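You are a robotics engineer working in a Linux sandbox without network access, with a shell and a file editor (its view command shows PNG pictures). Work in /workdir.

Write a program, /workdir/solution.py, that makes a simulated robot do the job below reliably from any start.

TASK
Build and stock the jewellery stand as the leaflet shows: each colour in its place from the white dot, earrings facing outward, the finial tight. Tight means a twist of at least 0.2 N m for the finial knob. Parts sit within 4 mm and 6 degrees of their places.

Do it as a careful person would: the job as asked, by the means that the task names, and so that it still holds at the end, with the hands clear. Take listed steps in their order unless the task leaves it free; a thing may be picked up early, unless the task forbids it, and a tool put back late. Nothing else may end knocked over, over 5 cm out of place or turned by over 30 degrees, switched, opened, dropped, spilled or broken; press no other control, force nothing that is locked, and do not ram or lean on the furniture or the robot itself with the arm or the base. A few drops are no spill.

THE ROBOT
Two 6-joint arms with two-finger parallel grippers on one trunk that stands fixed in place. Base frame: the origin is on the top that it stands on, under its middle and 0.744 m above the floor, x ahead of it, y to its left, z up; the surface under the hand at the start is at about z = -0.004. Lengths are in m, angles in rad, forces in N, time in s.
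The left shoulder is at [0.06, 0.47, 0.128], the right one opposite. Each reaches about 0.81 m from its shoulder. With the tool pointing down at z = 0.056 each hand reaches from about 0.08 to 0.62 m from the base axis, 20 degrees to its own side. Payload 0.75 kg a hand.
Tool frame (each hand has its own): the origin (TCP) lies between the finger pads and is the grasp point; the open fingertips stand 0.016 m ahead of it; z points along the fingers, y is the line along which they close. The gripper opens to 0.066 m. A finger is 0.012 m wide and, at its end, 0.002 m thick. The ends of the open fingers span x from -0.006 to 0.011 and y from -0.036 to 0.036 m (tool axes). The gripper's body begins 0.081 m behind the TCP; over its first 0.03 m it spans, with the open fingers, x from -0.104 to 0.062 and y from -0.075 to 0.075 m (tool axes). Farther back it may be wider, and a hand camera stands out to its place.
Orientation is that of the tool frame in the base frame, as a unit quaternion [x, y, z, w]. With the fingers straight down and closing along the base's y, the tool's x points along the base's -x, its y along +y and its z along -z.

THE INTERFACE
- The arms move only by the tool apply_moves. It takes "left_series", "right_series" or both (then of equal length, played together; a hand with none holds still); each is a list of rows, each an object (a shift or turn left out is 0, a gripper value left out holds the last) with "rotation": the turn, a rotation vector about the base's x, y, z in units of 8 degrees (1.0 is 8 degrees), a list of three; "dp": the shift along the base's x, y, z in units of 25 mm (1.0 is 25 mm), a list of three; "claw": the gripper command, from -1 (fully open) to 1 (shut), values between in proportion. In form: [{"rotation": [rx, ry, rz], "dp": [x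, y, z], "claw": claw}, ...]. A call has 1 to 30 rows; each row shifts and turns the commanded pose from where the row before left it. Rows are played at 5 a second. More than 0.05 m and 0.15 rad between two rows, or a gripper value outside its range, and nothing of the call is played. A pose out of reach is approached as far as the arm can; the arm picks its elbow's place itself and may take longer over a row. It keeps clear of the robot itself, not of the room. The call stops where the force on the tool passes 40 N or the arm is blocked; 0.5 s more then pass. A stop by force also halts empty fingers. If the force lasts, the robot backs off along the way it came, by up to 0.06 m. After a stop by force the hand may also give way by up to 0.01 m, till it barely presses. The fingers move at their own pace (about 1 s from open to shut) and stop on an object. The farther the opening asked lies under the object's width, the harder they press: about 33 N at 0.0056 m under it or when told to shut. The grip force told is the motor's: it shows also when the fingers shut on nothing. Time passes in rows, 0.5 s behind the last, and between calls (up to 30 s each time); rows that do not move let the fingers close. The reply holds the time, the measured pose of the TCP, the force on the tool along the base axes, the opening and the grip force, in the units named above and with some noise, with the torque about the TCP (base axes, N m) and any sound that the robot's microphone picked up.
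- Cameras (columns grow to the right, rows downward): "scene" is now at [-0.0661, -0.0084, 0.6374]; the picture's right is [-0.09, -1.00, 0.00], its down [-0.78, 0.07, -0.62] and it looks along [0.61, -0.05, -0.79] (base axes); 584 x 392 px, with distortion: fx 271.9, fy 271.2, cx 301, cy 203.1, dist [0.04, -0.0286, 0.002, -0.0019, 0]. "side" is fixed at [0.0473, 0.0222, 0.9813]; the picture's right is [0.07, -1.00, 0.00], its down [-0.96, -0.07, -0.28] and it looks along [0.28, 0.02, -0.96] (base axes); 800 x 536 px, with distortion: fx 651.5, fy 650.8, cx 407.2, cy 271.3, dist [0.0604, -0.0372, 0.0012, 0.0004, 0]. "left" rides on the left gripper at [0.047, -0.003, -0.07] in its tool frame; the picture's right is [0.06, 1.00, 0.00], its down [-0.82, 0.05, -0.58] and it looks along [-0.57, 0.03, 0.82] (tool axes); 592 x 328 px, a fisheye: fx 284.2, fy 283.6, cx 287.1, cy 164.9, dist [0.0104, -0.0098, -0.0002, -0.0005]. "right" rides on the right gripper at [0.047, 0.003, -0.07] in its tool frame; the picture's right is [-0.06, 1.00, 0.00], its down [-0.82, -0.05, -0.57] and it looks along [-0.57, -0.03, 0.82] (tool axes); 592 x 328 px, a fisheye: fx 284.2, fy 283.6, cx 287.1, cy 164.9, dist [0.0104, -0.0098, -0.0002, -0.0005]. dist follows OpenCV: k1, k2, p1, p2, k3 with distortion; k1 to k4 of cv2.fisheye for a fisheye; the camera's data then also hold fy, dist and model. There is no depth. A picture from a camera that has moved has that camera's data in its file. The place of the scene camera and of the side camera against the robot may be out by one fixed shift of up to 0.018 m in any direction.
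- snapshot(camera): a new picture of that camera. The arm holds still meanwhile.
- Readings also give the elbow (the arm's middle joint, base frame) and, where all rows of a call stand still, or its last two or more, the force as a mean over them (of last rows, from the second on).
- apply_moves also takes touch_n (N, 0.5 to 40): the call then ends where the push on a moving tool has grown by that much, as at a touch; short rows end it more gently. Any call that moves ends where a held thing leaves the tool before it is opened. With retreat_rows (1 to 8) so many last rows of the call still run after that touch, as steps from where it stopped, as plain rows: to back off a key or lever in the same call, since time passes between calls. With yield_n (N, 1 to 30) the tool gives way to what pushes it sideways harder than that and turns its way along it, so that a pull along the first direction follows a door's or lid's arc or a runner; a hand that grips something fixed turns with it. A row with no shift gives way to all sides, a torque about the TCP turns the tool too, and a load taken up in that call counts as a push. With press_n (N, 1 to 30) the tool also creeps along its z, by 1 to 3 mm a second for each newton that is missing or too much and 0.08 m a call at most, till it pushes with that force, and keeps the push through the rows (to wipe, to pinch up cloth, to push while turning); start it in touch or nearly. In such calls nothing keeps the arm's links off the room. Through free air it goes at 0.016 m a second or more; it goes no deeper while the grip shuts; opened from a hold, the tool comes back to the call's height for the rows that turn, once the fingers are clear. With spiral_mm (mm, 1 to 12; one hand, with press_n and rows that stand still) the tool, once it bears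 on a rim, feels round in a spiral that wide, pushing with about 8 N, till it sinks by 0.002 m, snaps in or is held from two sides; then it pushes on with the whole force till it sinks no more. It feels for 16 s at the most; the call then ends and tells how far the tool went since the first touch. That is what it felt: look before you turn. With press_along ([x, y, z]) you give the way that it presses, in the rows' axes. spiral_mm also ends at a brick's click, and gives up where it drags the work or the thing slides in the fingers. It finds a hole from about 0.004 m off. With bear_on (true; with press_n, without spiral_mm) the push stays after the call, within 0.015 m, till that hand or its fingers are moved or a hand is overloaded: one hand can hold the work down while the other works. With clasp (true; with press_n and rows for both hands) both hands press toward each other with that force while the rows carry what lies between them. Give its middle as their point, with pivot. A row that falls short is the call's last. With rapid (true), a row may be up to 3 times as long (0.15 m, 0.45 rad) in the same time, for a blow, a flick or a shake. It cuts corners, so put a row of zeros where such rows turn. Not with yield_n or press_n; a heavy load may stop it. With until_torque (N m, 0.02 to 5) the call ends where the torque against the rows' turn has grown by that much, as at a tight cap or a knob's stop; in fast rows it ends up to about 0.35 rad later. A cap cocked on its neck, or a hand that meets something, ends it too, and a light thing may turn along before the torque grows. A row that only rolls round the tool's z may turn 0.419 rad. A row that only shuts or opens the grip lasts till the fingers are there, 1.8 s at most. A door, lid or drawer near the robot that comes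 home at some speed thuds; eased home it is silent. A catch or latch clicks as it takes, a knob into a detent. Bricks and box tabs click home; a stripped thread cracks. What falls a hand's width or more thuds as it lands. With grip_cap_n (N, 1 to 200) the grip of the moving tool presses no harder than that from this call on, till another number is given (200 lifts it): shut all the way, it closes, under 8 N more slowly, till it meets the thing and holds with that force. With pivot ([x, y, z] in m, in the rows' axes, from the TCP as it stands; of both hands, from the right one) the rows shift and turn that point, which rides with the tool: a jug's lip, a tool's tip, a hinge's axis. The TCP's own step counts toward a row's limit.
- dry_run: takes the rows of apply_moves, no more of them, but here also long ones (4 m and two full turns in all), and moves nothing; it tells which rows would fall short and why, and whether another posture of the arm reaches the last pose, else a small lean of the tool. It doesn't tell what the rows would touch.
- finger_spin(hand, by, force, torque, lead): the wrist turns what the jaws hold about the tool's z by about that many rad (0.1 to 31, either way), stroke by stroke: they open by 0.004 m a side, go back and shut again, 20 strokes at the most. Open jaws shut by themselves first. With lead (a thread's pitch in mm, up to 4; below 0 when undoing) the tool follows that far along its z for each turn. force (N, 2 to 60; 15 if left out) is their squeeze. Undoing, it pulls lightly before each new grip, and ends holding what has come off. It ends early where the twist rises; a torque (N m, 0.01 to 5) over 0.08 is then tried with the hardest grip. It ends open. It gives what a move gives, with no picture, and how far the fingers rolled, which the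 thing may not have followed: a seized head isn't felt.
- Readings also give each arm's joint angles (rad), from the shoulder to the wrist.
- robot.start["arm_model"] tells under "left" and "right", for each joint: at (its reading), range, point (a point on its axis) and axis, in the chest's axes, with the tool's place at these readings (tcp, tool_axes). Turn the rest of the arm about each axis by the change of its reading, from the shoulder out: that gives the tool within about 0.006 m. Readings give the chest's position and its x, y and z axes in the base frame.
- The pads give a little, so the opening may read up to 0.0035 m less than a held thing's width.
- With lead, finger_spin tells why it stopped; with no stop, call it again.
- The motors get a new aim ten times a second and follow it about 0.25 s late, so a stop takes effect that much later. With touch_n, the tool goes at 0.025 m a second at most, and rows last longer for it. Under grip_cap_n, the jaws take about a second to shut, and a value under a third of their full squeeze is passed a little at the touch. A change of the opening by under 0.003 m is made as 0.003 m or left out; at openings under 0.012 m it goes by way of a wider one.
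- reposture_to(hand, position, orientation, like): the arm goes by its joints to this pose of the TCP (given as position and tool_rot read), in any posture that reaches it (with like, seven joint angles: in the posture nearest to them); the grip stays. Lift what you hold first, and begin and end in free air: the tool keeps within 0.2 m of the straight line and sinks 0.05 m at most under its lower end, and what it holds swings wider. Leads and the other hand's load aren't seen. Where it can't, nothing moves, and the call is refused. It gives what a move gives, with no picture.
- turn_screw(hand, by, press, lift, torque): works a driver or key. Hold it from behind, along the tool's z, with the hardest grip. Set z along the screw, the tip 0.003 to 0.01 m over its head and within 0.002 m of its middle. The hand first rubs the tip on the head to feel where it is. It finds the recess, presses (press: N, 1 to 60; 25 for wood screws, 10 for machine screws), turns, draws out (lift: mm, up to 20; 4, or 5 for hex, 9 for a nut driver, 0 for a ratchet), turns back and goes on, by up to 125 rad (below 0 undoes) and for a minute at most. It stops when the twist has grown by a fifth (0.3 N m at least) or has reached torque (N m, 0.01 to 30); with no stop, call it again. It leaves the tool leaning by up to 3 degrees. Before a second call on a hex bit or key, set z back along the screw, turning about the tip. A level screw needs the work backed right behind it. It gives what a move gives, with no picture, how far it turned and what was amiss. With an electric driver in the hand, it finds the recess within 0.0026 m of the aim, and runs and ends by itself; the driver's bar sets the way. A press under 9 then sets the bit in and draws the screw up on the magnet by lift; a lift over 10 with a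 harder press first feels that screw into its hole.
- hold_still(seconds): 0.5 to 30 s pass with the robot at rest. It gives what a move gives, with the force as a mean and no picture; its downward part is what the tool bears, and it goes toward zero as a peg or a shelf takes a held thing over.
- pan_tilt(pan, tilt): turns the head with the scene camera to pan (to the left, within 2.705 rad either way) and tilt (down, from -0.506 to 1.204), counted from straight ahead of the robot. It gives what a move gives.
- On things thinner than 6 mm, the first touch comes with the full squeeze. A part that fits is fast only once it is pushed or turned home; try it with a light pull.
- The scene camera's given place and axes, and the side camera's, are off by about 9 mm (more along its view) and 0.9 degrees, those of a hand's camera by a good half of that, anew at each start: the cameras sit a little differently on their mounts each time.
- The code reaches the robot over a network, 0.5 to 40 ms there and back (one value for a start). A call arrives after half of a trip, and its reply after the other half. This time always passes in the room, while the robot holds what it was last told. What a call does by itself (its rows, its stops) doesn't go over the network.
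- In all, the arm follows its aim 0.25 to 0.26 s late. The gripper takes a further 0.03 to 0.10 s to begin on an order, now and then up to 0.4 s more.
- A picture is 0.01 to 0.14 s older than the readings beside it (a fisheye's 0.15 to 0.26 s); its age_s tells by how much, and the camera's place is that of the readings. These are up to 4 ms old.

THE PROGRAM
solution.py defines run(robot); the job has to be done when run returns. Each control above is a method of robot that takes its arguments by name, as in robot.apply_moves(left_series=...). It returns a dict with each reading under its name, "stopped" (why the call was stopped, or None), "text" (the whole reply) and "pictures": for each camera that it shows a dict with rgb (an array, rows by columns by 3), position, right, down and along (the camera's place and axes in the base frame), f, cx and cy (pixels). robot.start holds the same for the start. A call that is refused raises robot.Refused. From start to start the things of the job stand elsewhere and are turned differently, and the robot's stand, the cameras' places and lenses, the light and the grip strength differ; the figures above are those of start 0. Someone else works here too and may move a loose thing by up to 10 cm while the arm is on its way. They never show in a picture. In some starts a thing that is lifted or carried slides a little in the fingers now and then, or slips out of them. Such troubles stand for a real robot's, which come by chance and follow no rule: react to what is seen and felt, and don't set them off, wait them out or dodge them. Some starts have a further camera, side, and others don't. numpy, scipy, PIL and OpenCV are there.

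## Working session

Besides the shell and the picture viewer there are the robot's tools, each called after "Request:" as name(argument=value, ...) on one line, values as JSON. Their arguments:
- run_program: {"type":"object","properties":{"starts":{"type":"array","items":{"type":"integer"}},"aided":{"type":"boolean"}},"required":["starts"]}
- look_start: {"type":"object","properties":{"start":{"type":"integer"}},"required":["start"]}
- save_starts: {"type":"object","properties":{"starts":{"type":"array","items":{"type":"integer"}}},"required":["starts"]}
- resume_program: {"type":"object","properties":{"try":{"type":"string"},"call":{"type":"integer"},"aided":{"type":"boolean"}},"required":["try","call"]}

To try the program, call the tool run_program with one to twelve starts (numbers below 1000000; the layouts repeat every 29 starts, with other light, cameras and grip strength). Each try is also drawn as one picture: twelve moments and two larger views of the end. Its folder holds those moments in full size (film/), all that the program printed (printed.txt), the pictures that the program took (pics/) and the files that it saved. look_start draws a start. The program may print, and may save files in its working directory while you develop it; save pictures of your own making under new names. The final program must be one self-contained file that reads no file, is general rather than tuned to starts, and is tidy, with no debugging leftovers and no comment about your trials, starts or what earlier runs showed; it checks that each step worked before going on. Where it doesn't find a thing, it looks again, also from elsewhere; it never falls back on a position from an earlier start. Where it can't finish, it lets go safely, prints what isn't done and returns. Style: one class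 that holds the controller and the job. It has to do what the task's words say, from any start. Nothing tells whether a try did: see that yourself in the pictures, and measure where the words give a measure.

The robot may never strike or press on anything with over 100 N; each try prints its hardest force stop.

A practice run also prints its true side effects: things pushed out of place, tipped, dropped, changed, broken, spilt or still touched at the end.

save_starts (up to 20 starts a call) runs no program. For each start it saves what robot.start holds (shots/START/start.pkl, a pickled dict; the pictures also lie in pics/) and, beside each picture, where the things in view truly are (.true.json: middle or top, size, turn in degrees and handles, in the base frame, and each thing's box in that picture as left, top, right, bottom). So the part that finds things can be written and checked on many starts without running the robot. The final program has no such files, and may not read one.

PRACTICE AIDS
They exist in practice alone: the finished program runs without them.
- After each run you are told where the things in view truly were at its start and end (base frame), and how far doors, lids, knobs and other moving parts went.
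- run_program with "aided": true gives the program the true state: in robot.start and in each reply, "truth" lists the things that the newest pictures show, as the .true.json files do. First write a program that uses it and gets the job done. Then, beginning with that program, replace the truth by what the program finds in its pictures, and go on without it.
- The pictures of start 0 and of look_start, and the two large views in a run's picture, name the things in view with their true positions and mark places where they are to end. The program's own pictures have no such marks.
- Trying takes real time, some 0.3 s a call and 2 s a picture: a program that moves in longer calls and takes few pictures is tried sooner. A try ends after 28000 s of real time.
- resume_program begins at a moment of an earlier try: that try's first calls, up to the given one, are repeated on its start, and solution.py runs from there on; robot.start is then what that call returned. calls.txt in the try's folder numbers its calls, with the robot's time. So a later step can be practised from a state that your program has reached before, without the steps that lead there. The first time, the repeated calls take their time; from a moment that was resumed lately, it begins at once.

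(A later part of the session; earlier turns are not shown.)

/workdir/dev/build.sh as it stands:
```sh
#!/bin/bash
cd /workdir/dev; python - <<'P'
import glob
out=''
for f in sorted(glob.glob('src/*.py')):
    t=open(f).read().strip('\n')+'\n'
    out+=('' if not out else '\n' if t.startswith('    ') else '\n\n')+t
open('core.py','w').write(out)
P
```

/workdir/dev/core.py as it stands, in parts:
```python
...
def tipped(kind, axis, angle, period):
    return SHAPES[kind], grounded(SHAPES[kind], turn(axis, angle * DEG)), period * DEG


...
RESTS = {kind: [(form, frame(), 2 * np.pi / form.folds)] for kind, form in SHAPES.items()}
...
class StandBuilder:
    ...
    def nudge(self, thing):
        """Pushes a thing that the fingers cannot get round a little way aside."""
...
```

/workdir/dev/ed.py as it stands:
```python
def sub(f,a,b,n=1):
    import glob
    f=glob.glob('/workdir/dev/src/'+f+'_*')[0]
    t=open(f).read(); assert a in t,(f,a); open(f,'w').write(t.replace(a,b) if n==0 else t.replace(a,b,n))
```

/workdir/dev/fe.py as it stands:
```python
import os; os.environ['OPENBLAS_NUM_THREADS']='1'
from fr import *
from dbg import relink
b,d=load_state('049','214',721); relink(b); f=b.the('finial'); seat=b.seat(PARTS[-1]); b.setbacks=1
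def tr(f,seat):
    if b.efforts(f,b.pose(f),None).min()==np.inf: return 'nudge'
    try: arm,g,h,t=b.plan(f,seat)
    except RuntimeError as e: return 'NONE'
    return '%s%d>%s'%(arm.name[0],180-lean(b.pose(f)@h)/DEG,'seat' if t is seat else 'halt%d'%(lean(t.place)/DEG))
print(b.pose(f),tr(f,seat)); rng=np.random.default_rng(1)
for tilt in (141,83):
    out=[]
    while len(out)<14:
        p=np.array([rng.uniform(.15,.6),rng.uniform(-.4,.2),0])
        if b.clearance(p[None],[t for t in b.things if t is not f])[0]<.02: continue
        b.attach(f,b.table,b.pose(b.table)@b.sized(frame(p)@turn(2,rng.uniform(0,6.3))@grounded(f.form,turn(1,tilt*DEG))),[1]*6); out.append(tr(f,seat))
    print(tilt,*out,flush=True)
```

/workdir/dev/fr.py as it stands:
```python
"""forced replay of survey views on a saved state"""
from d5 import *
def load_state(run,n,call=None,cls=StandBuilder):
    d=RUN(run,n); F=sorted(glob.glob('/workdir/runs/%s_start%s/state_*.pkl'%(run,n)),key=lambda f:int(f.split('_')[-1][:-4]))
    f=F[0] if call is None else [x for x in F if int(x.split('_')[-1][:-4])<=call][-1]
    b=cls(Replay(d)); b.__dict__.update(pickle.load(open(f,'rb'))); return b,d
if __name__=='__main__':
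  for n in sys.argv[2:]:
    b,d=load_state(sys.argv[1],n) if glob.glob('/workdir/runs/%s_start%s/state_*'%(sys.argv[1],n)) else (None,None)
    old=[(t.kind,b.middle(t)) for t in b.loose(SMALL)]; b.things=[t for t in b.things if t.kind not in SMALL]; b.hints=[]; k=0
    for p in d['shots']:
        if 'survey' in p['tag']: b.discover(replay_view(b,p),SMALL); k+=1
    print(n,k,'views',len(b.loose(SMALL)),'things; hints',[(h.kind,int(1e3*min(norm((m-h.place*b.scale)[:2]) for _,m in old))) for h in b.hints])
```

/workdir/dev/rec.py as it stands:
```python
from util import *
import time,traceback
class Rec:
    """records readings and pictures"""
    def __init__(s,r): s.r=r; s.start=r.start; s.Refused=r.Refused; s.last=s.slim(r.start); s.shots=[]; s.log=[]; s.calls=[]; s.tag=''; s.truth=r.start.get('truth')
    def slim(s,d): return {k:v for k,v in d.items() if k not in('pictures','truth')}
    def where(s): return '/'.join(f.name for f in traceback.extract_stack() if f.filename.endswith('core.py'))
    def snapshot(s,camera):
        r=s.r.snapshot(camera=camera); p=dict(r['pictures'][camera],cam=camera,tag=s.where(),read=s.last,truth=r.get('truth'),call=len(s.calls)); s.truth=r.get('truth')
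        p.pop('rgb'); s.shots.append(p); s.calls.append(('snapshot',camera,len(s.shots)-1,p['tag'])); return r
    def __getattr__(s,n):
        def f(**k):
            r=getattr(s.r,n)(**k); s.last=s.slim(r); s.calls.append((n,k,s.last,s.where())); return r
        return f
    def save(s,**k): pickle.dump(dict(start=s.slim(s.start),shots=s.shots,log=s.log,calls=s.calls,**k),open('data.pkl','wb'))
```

```bash
cd /workdir/dev; cat src/8_work.py
```

```text
    # The job.

    @property
    def to_do(self):
        return [part for part in PARTS if not any(thing.fitted is part for thing in self.things)]

    def bring(self, arm, seat, stuck=False):
        """Brings the held part to a seat or, if the hand cannot get there, to a halt."""
        if stuck or arm.held.kind == "card" and arm.held.fallen:
            arm = self.hand_over(arm, seat)
        self.insert(arm, [seat] + self.halts(arm.held))

    def fit_next(self):
        """Takes the next part to its seat, by way of a halt if need be."""
        for arm in self.arms:
            if arm.held:
                self.confirm(self.the("base"))
                self.bring(arm, self.task.seat, stuck=True)
        task = self.task
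        if not task or not any(thing is task.thing for thing in self.spares(task.part)):
            part, thing = self.pair()
            task = self.task = Record(part=part, thing=thing, seat=self.seat(part))
        part, thing, seat = task.part, task.thing, task.seat
        if thing.fallen and (norm((self.pose(thing) - self.place(seat)).T[2:]) < [0.2, 0.008]).all():
            self.lodge(thing, seat)
        for _ in range(6):
            if not self.is_there(thing):
                self.forget(thing)
            elif not thing.seat and self.efforts(thing, self.pose(thing), None).min() == np.inf:
                self.nudge(thing)
            if not any(spare is thing for spare in self.spares(part)):
                raise RuntimeError("it cannot be found")
            if thing.seat is not seat:
                arm, grasp, hold, target = self.plan(thing, seat)
                self.pick(arm, thing, grasp, hold)
                self.bring(arm, target)
            if thing.seat is seat:
                thing.fitted, self.task = part, None
                return
        raise RuntimeError("it cannot be brought there")

    def persist(self, step, tries):
        """Runs a step until it has worked."""
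        self.setbacks = 0
        while self.setbacks < tries - 1:
            with suppress(RuntimeError):
                return step()
            self.setbacks += 1
        return step()

    def inspect(self):
        """Looks whether the cards, cones and rings still sit in their places."""
        for thing in self.things[::-1]:
            if thing.fitted and thing.kind in ("card", "cone", "ring"):
                with suppress(RuntimeError):
                    if not self.is_there(thing):
                        self.forget(thing)

    def fit_all(self):
        for _ in range(2 * len(PARTS)):
            if not self.to_do:
                return
            self.persist(self.fit_next, 10)
            if self.setbacks:
                self.inspect()
        raise RuntimeError("the parts do not stay in their places")

    def work(self):
        try:
            self.persist(self.prepare, 3)
            self.fit_all()
            self.persist(self.tighten, 3)
            self.tight = True
            self.persist(self.square, 2)
            self.inspect()
            self.fit_all()
        except (RuntimeError, ValueError, self.robot.Refused) as trouble:
            names = [part.name for part in self.to_do]
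            names.append("squaring and checking the stand" if self.tight else "tightening the finial")
            print("Stopped at: %s (%s). Not done: %s." % (names[0], trouble, ", ".join(names)))
        for arm in self.arms:
            with suppress(RuntimeError):
                if arm.held:
                    rests = frame(), grounded(arm.held.form, self.pose(arm.held))
                    self.insert(arm, [spot for rest in rests for spot in self.spots(arm.held, rest)])
        with suppress(RuntimeError):
            self.park()


def run(robot):
    StandBuilder(robot).work()
```

```bash
cd /workdir/dev; cat src/3z_job.py; grep -n "def tipped" -A14 src/*.py; grep -n "def grounded" -A8 src/*.py; grep -n "RESTS" src/*.py
```

```text
# The job, as the leaflet shows it. Angles count from the base's x, with the white dot at 270 degrees.

LARGE = {"leaflet": 1, "base": 1, "block": 1, "rack": 1, "tier": 1, "sign": 1, "post": 1}
SMALL = {"cone": 4, "ring": 4, "finial": 1}
NEAR = 0.33
CARD_COLOURS = {"green": (75, 130, 50), "blue": (45, 85, 150), "purple": (105, 50, 130),
                "yellow": (205, 165, 30), "orange": (210, 105, 25), "red": (175, 35, 35)}
RING_COLOURS = ("yellow", "red", "teal", "white")


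def grasp(height, width, tilts, ways=range(0, 360, 15), corner=0, edgewise=False):
    """A way to hold a part: the height and its width there (mm), and the tool's orientations (degrees).

    With corner, tilted fingers hold it higher up, so that their corners reach no lower than upright ones.
    Edgewise, the very fingertips lift a card that lies flat, with too little force to bend it."""
    turns = approaches(sorted({sign * tilt for tilt in tilts for sign in (-1, 1)}), ways)
    heights = height + corner * abs(turns[..., 2, :1] * turns[..., 2, 2:3])
    pads = frame((UP * heights - 4.5 * edgewise * turns[..., :3, 2]) * MM) @ turns
    return Record(height=height * MM, width=width * MM, pads=pads, edgewise=edgewise, round=len(ways) > 4)


GRASPS = {"card": [grasp(56.5, 3, range(0, 61, 10), (0, 180), corner=4.8),
                   *(grasp(height, 40, (80, 90, 100), (90, 270), edgewise=True) for height in (30, 20, 40, 10, 50))],
          "post": [grasp(158, 12.2, range(0, 131, 10), range(0, 360, 90))],
          "tier": [grasp(50, 26, range(0, 91, 10))],
          "cone": [grasp(29, 14.8, range(0, 111, 10)), grasp(13, 24.9, range(120, 161, 10)),
                   grasp(3, 7.6, range(100, 161, 10))],
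          "ring": [grasp(8.5, 23.3, range(0, 81, 10))],
          "sign": [grasp(16, 22, range(0, 81, 10), (0, 180))],
          "finial": [grasp(21, 26.8, range(0, 161, 10))]}
PECKS = np.array([(0, 0, 0)] + [0.55 * MM * np.sqrt(k) * turn(2, 2.4 * k)[:3, 0] for k in range(14)])
CLEAR = 0.013
MEETING = (0.25, 0, 0.3)

# The sign of the hand's tilt at which its camera does not show a long part's foot.
BLIND_TILT = {"card": 1, "post": -1}


def part(kind, colour, parent, angle, radius, height, depth):
    """A part: its kind and colour, what it sits on, its place there (degrees, mm), and how deep it goes in."""
    place = turn(2, angle * DEG) @ frame((radius * MM, 0, height * MM)) @ turn(2, 90 * DEG * (kind == "card"))
    return Record(kind=kind, colour=colour, parent=parent, place=place, depth=depth * MM,
                  name=colour + " " + kind if colour else kind)


SLOTS, PEGS = (60, 120, 180, 0, 300, 240), (135, 45, 315, 225)
PARTS = [*(part("card", colour, "base", a, 71.9, 10.2, 15) for colour, a in zip(CARD_COLOURS, SLOTS)),
         part("post", None, "base", 0, 0, 6.5, 18),
         part("tier", None, "post", 0, 0, 102.6, 88.4),
         *(part("cone", None, "tier", a, 43.9, 1.8, 10) for a in PEGS),
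         *(part("ring", colour, "tier", a, 43.9, 17.8, 34) for colour, a in zip(RING_COLOURS, PEGS)),
         part("sign", None, "post", 0, 0, 165.2, 26),
         part("finial", None, "post", 0, 0, 196, 4.8)]

# The twist (N m) that the finial must take beyond the wrist's friction.
TIGHT = 0.22

# How far (mm, degrees) a thing may have been nudged on the table, have slid in the fingers, or sit off its seat.
NUDGE, SLIDE = (5, 5, 0, 0, 0, 6), (3, 0.2, 3, 1, 8, 1)
PLAY = {**dict.fromkeys(GRASPS, (0.5, 0.5, 0.5, 0.5, 0.5, 1)), "card": (0.6, 0.5, 0.4, 2.5, 0.7, 1),
        "ring": (0.9, 0.9, 0.5, 1, 1, 0), "finial": (0.7, 0.7, 2, 0.5, 0.5, 0)}
src/2_shapes.py:95:def tipped(kind, axis, angle, period):
src/2_shapes.py-96-    return SHAPES[kind], grounded(SHAPES[kind], turn(axis, angle * DEG)), period * DEG
src/2_shapes.py-97-
src/2_shapes.py-98-
src/2_shapes.py-99-# The ways in which each kind may rest on the table: its shape, its pose, and the range of turns to search.
src/2_shapes.py-100-RESTS = {kind: [(form, frame(), 2 * np.pi / form.folds)] for kind, form in SHAPES.items()}
src/2_shapes.py-101-RESTS["leaflet"] = [leaflet(1.055 ** k) for k in range(5)]
src/2_shapes.py-102-RESTS["block"] += [tipped("block", axis, 90, 180) for axis in (0, 1)]
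src/2_shapes.py-103-RESTS["cone"] += [tipped("cone", 1, 102.5, 360)]
src/2_shapes.py-104-RESTS["post"] += [tipped("post", 1, 90, 360)]
src/2_shapes.py-105-
src/2_shapes.py-106-
src/2_shapes.py-107-def flips(form):
src/2_shapes.py-108-    """A shape's own pose, and that pose turned by half a turn about the z, x and y through its middle."""
src/2_shapes.py-109-    middle = frame(UP * form.height / 2)
src/2_shapes.py:89:def grounded(form, M):
src/2_shapes.py-90-    """The pose in which a shape, turned like M, touches the ground with its middle over the origin."""
src/2_shapes.py-91-    M = frame(R=M[:3, :3]) @ frame(-UP * form.height / 2)
src/2_shapes.py-92-    return frame(-UP * carry(M, form.edges[:, :3])[:, 2].min()) @ M
src/2_shapes.py-93-
src/2_shapes.py-94-
src/2_shapes.py-95-def tipped(kind, axis, angle, period):
src/2_shapes.py-96-    return SHAPES[kind], grounded(SHAPES[kind], turn(axis, angle * DEG)), period * DEG
src/2_shapes.py-97-
src/2_shapes.py:100:RESTS = {kind: [(form, frame(), 2 * np.pi / form.folds)] for kind, form in SHAPES.items()}
src/2_shapes.py:101:RESTS["leaflet"] = [leaflet(1.055 ** k) for k in range(5)]
src/2_shapes.py:102:RESTS["block"] += [tipped("block", axis, 90, 180) for axis in (0, 1)]
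src/2_shapes.py:103:RESTS["cone"] += [tipped("cone", 1, 102.5, 360)]
src/2_shapes.py:104:RESTS["post"] += [tipped("post", 1, 90, 360)]
src/4_est.py:99:        thing = Record(kind=kind, form=RESTS[kind][0][0], index=self.new_states([0] * 6), colour=None,
src/6_find.py:30:        for form, rest, period in RESTS[kind]:
src/7_hands.py:58:        for _, rest, _ in RESTS[thing.kind]:
```

```bash
cd /workdir/dev; cp -r src src_ctx12; python - <<'P'
from ed import sub
sub('7','''        for _, rest, _ in RESTS[thing.kind]:
            if thing.kind != "card" and''','''        for _, rest, _ in RESTS[thing.kind] + [tipped("finial", 1, 77, 360)] * (thing.kind == "finial"):
            if thing.kind != "card" and''')
P
./build.sh; awk 'length>120' core.py; time python fe.py
```

```text
[[ 0.7   0.45  0.56  0.42]
 [ 0.35 -0.89  0.28 -0.14]
 [ 0.63  0.   -0.78  0.03]
 [ 0.    0.    0.    1.  ]] r21>halt77
141 l21>halt77 NONE r10>halt77 r21>halt77 r30>halt77 r21>halt77 nudge r21>halt77 r21>halt77 r23>halt77 r31>halt77 r30>halt77 r31>halt77 r30>halt77
83 l43>seat r23>seat r7>halt77 r23>seat r23>seat r33>seat r33>seat r23>seat l23>seat l7>halt77 r42>seat r33>seat r23>seat r30>halt77
real	0m35.841s
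user	0m34.645s
sys	0m1.156s
```

```bash
cd /workdir/dev; grep -n "def forget" -A22 src/*.py | cut -d- -f3- ; grep -n "def spares" -A22 src/*.py | cut -d- -f3-;  grep -n "def search" -A45 src/*.py | cut -d- -f3-; cat sol_dev.py
```

```text
src/6_find.py:323:    def forget(self, thing):
        """Gives a thing up, and notes where it would land if it fell straight down."""
        fall = np.linspace(self.middle(thing), self.middle(thing) * [1, 1, 0], 40)
        self.discard(thing)
        self.lost = fall[(np.minimum(self.clearance(fall / self.scale, self.things), fall[:, 2]) < 0.015).argmax()]
        self.suspect(self.lost)

    def read_rack(self):
        """Finds the cards in the rack, their colours, and the side that their earrings hang on."""
        rack, flip, cards = self.the("rack"), turn(2, np.pi), []
        self.confirm(rack)
        for slot in RACK_SLOTS:
            cards.append(self.new_thing("card", rack, self.pose(rack) @ self.sized(slot), [0.7, 0.7, 0.3, 2, 2, 1]))
            cards[-1].seat = Record(parent=rack, place=slot, depth=0.015)
        heads, votes = [[] for _ in cards], np.zeros(len(cards))
        front = self.pose(rack)[:3, 1] * -np.sign(self.pose(rack)[0, 1])
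        for attempt in range(10):
            doubtful = cards[abs(votes).argmin()]
            view = self.look_at(self.middle(doubtful) / 2 + self.middle(rack) / 2, 0.24, attempt, front)
            self.measure(view, rack)
            for k, card in enumerate(cards):
                if self.measure(view, card):
                    M = self.as_seen(view, card)
src/6_find.py:296:    def spares(self, part):
        """The things that can serve as this part, the surest first."""
        things = [t for t in self.every(part.kind) if t.colour == part.colour and not t.fitted]
        return sorted(things, key=lambda thing: -thing.evidence)

    def is_there(self, thing):
        """Looks at a thing from close by, and tells whether it is still where it was."""
        standing = not thing.seat and not thing.fallen
        if standing and thing.kind in LARGE:
            with suppress(RuntimeError):
                self.confirm(thing)
                return True
            return False
        self.doubt(thing, PLAY[thing.kind])
        for whim in (0, 2, 4):
            if standing:
                if any(seen is thing for seen in self.survey(self.middle(thing), whim)):
                    return True
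            elif self.measure(self.look_at(self.middle(thing), 0.19, whim), thing):
                return True
            elif thing.seat and not whim:
                self.confirm(self.root(thing))
        return False
src/6_find.py:190:    def search(self, parts):
        """Looks where a thing was lost, and at the likeliest spots, until there is one for each of these parts."""
        names = [part.name for part in parts]
        for attempt in range(30 if parts[0].kind in SMALL and self.setbacks < 4 else 6):
            missing = [part for part in parts if len(self.spares(part)) < names.count(part.name)]
            if not missing:
                return
            kind, spot = missing[0].kind, self.cells[self.suspicion.argmax()] * self.scale + UP * 0.01
            with suppress(RuntimeError):
                if self.lost is None or kind in SMALL and attempt % 3:
                    self.survey(spot, whim=0.5 + 0.1 * attempt)
                elif attempt == (6 if kind in SMALL else 1):
                    self.overview([kind] if kind in LARGE else [])
                    self.suspect(self.lost)
                elif attempt:
                    self.rummage(missing[0], spot, self.rng.uniform(0.09, 0.18))
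                else:
                    self.rummage(missing[0], self.lost, 0.17 if self.lost[2] < 0.08 else 0.09)

    def calibrate(self, arm):
        """Learns an arm's errors by looking at the base in very different postures."""
        base, weights, views = self.the("base"), np.array([2, 1.5, 1.5, 1, 1, 0.6]), []
        for roll in (0.8, -0.8, 1.6, -1.6):
            self.snap(arm)
            if arm.mount is not None:
                break
            self.travel(arm, (PARKED + [0.4, 0.3, 0, 0, -0.3, roll]) * arm.signs, WIDEST)
        else:
            raise RuntimeError("the " + arm.name + " camera does not show the fingers")
        q = self.viewpoints(arm, self.middle(base), [0.24, 0.3, 0.36])
        q = q[abs(q[:, 5]) < 2.3]
        stops = [q[norm((q - np.median(q, 0)) * weights).argmin()]]
        while len(stops) < 8:
            stops.append(q[norm((q[:, None] - stops) * weights).min(1).argmax()])
        while stops:
            self.travel(arm, stops.pop(0), WIDEST)
            view = self.snap(arm)
            if self.measure(view, base, 0.55):
                views.append(view)
            stops.sort(key=lambda stop: norm((stop - arm.q) * weights))
        if len(views) < 5:
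            raise RuntimeError("the base is not where it was seen")
        self.find_dot(views)

    def find_dot(self, views):
        """Turns the base's axes so that the white dot lies where the leaflet has it."""
import os; os.environ['OPENBLAS_NUM_THREADS']='1'
import sys; sys.path.insert(0,'/workdir/dev')
from dbg import go
def run(robot): go(robot)
```

```bash
cd /workdir/dev; grep -n "fallen" src/*.py | head -30; python - <<'P'
from ed import sub
sub('7','''        After setbacks it chooses more freely."""''','''        After setbacks it chooses more freely. A fallen part for which there is no way is pushed a little aside."""''')
sub('7','''        if costs.min() == np.inf:
            raise RuntimeError("neither hand can bring it there")''','''        if costs.min() == np.inf:
            if thing.fallen and not thing.seat:
                self.nudge(thing)
            raise RuntimeError("neither hand can bring it there")''')
P
./build.sh; awk 'length>120' core.py; python -c "import core"; cp core.py final_v3.py; cat dbg.py | head -80
```

```text
src/4_est.py:100:                       evidence=0, seat=None, fitted=None, fallen=False)
src/6_find.py:169:        self.note_fallen(part, pose, views)
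src/6_find.py:171:    def note_fallen(self, part, pose, views):
src/6_find.py:181:        thing.colour, thing.evidence, thing.fallen = part.colour, np.inf, True
src/6_find.py:303:        standing = not thing.seat and not thing.fallen
src/7_hands.py:231:        thing.seat, thing.fallen = seat if seat.depth else None, thing.fallen and not seat.depth
src/7_hands.py:270:        if thing.kind == "card" and thing.fallen:
src/7_hands.py:287:            thing.fallen = False
src/8_work.py:9:        if stuck or arm.held.kind == "card" and arm.held.fallen:
src/8_work.py:24:        if thing.fallen and (norm((self.pose(thing) - self.place(seat)).T[2:]) < [0.2, 0.008]).all():
from rec import *
TUMBLE,EAR=core.tumble,core.earrings
class D(StandBuilder):
    def P(s,*a): s.robot.log.append('%d t%.0f '%(len(s.robot.calls),s.reading['time'])+' '.join(str(x) for x in a))
    def match(s,v,t): f=super().match(v,t); s.fs.append(f); return f
    def measure(s,v,t,least=.45,moved=None):
        s.fs=[]; a=s.as_seen(v,t); ok=super().measure(v,t,least,moved); w=s.robot.where(); M=s.as_seen(v,t); f=s.fs[0]
        if 'discover' not in w and 'calibrate' not in w and 'read_rack' not in w and 'strange' not in w:
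            s.P('  see',t.kind,'/'.join('%.2f'%g.share for g in s.fs),'len%.0f sur%.1f'%(f.length,f.surprise),('MOVED' if s.fs[-1].share>max(f.share,least)+.06 else '') if ok else 'BAD',(twist(inverse(a)@M)*np.repeat([1e3,1/DEG],3)).round(1),'#%d'%(len(s.robot.shots)-1))
        if t.kind!='fingers': s.robot.shots[-1].setdefault('fits',[]).append((t.kind,M,visible(t.form,M,s.screens(v,t)).astype('f4'),ok))
        s.fs=[]; return ok
    def take(s,r):
        super().take(r); x=[l for l in r['text'].split('\n') if not l.startswith(('left','right','chest','time','head','stops so'))]
        if x: s.P('TEXT',x)
    def slide(s,arm,goal,*a,**k):
        r=super().slide(arm,goal,*a,**k); x=''; w=s.robot.where().split('/')[-1]
        if arm.held and getattr(s,'tg',None): x='rel %s tilt %.1f'%(((s.pose(arm.held)-s.place(s.tg))[:3,3]*1e3).round(1),lean(s.pose(arm.held))/DEG)
        if w in('stroke','square'): x='M %.2f'%s.reading[arm.name+'_moment'][2]
        s.P('  '+w,'' if r else 'STOP',((s.pose(arm)-goal)[:3,3]*1e3).round(1),'F',arm.force.round(0),'o%.1f'%(arm.opening*1e3),x); return r
    def fingers(s,arm,gap,*a): super().fingers(arm,gap,*a); s.P('  fingers %.1f %.1f'%(arm.opening*1e3,s.reading[arm.name+'_gripper_force']))
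    def pick(s,arm,t,g,h): s.tg=None; s.P('PICK',t.kind,t.colour,arm.name,'tilt %.0f'%(np.arctan2(h[2,0],-h[2,2])/DEG),"w%.0f h%.0f"%(g.width*1e3,g.height*1e3)); return super().pick(arm,t,g,h)
    def feel(s,arm,seat,*a): s.tg=seat; s.P('INSERT',seat.depth); return super().feel(arm,seat,*a)
    def forget(s,t): s.P('FORGET',t.kind,t.colour,s.middle(t)); return super().forget(t)
    def note_fallen(s,p,pose,V): s.P('FALLEN',p.name,pose[:3,3],'tilt %.0f'%(lean(pose)/DEG)); return super().note_fallen(p,pose,V)
    def rummage(s,p,pt,*a):
        def tum(*a): r=TUMBLE(*a); s.P('  tumble',r[:3,3],'tilt %.0f'%(lean(r)/DEG),'#%d'%(len(s.robot.shots)-1)); return r
        core.tumble=tum; s.P('RUMMAGE',p.name,pt); return super().rummage(p,pt,*a)
    def hand_over(s,*a):
        def ear(v,M): r=EAR(v,M); r and s.P('  ear %.2f'%r); return r
        core.earrings=ear; s.P('HANDOVER'); return super().hand_over(*a)
    def nudge(s,t): s.P('NUDGE',t.kind,s.middle(t)); return super().nudge(t)
    def skew(s,k):
        r=super().skew(k); T=s.robot.truth or []; b=[t['yaw'] for t in T if 'base' in t['name']]
        s.P('SKEW',k,'%.1f'%(r/DEG),'true',[(t['yaw']-b[0]+45)%90-45 for t in T if b and any(n in t['name'] for n in('post','tier','sign'))]); return r
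    def keep(s,tag):
        r=s.robot; pickle.dump({k:v for k,v in s.__dict__.items() if k not in('robot','reading')},open('state_%d.pkl'%len(r.calls),'wb')); s.P('STATE',tag); open('log.txt','w').write('\n'.join(r.log))
    def persist(s,step,n):
        def f():
            name=s.to_do[0].name if s.to_do else 'tighten'; s.keep(name)
            try: return step()
            except RuntimeError as e: s.P('TROUBLE',name,e); print('%s: %s;'%(name,e),end=' '); raise
        return super().persist(f,n)
def go(robot,what='work',cls=None,state=None):
    r=Rec(robot); cls=cls or D
    if state: b=cls.__new__(cls); b.__dict__.update(pickle.load(open('/workdir/runs/'+state,'rb'))); relink(b); b.robot=r; b.reading=robot.start if 'time' in robot.start else robot.hold_still(seconds=.5)
    else: b=cls(r)
    try: getattr(b,what)()
    except Exception as e: b.P(traceback.format_exc()); print(repr(e),[f.name for f in traceback.extract_tb(e.__traceback__)][-4:])
    print('fitted',sum(bool(t.fitted) for t in b.things),'cpu %.0f'%time.process_time())
    open('log.txt','w').write('\n'.join(r.log)); b.robot=None; open('core_used.py','w').write(SRC)
    r.save(things=[(t.kind,t.colour,b.pose(t),t.evidence) for t in b.things],scale=b.scale)
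SRC=open(core.__file__).read()

def relink(b):
    def same(p): return [x for x in PARTS if x.name==p.name and np.allclose(x.place,p.place)][0]
    for t in b.things:
        if t.fitted and t.fitted is not True: t.fitted=same(t.fitted)
    if b.task: b.task.part=same(b.task.part)
    if b.__dict__.get('want'): b.want=same(b.want)
```

```bash
cd /workdir; cp dev/core.py solution.py; cat dev/endchk.py; head -c 1500 dev/ends046.txt
```

```text
import numpy as np,sys
# per line: start | base x y z yaw | post x y z yaw | tier | sign | 4x(cone xyz, ring xyz) | 4x card xyz yaw   (mm)
def chk(line):
    v=[float(x) for x in line.replace('|',' ').split()]; n=int(v[0]); v=np.array(v[1:])
    b,p,t,s=v[:16].reshape(4,4); cr=v[16:40].reshape(4,2,3); cards=v[40:].reshape(4,4)
    k=(s[2]-b[2])/165.3; P=lambda a,r,z: b[:3]+k*np.array([r*np.cos(np.radians(b[3]+a)),r*np.sin(np.radians(b[3]+a)),z])
    w=lambda a,per:(a+per/2)%per-per/2; N=np.linalg.norm
    e=dict(post=N(p[:3]-P(0,0,90)),tier=N(t[:3]-P(0,0,122.5)),sign=N(s[:2]-b[:2]),
      cone=max(min(N(c-P(a,43.9,118.7)) for c in cr[:,0]) for a in (45,135,225,315)),
      ring=max(N(c-P(a,43.9,114.8)) for c,a in zip(cr[:,1],(225,315,45,135))),
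      card=max(N(c[:3]-P(a,71.9,26)) for c,a in zip(cards,(240,300,0,60))))
    print(n,'scale %.3f'%k,' '.join('%s %.1f'%x for x in e.items()),'| yaw post %d tier %d sign %d card %d'%(w(p[3]-b[3],90),w(t[3]-b[3],90),w(s[3]-b[3],180),max(abs(w(c[3]-b[3]-a-90,360)) for c,a in zip(cards,(240,300,0,60)))))
for l in sys.stdin:
    if l.strip(): chk(l)
200 238 38 4 167|238 38 91 -105|238 39 122 -105|238 38 164 164|274 59 119 274 60 115 217 74 119 218 75 115 259 3 119 203 19 115 203 18 119 260 4 115|284 89 29 137 218 104 29 -163 171 53 29 -103 192 -12 29 -43
201 329 156 9 -85|329 156 102 3|329 156 135 3|329 155 179 93|358 188 131 296 186 127 296 185 131 300 124 127 300 123 131 362 126 127 362 126 131 358 189 127|263 187 35 -115 270 115 35 -55 336 82 36 5 395 125 36 65
202 181 36 11 84|181 36 103 82|180 37 137 -97|181 36 181 -98|146 10 133 208 2 129 154 71 133 216 64 129 215 64 133 155 71 129 207 2 133 147 10 129|237 -5 38 54 247 67 38 114 188 110 38 174 122 80 38 -126
203 338 84 9 -91|338 84 100 -93|338 84 133 86|338 84 176 -93|309 116 129 309 117 125 370 112 129 306 56 125 305 56 129 366 50 125 366 52 129 370 112 125|277 122 35 -121 275 49 35 -61 336 11 35 -1 399 46 35 59
204 283 43 4 -119|283 43 97 -31|283 43 131 58|283 43 174 -122|293 0 127 274 86 123 273 86 127 240 32 123 241 33 127 293 -1 123 326 53 127 325 52 123|245 106 31 -149 209 43 31 -89 248 -21 31 -29 321 -20 31 31
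205 274 -32 5 -93|274 -32 93 176|274 -32 125 -5|274 -32 167 -95|242 -58 121 248 0 118 306 -5 121 241 -59 118 301 -64 121 300 -63 118 247 0 121 305 -6 118|216 6 30 -123 212 -64 30 -63 270 -102 30 -3 332 -70 30 57
206 334 0 8 -104|334 0 97 75|334 0 130 163|334 0 172 -106|314 37 126 313 37 122 371 20 126 296 -21 122 297 -20 126 354 -38 122 354 -37 126 372 19 122|282 49 33 -134 267 -20 33 -74 318 -68 33 -14 385 -48 33 46
207 230 -52 12 -88|230 -52 103 90|2
```

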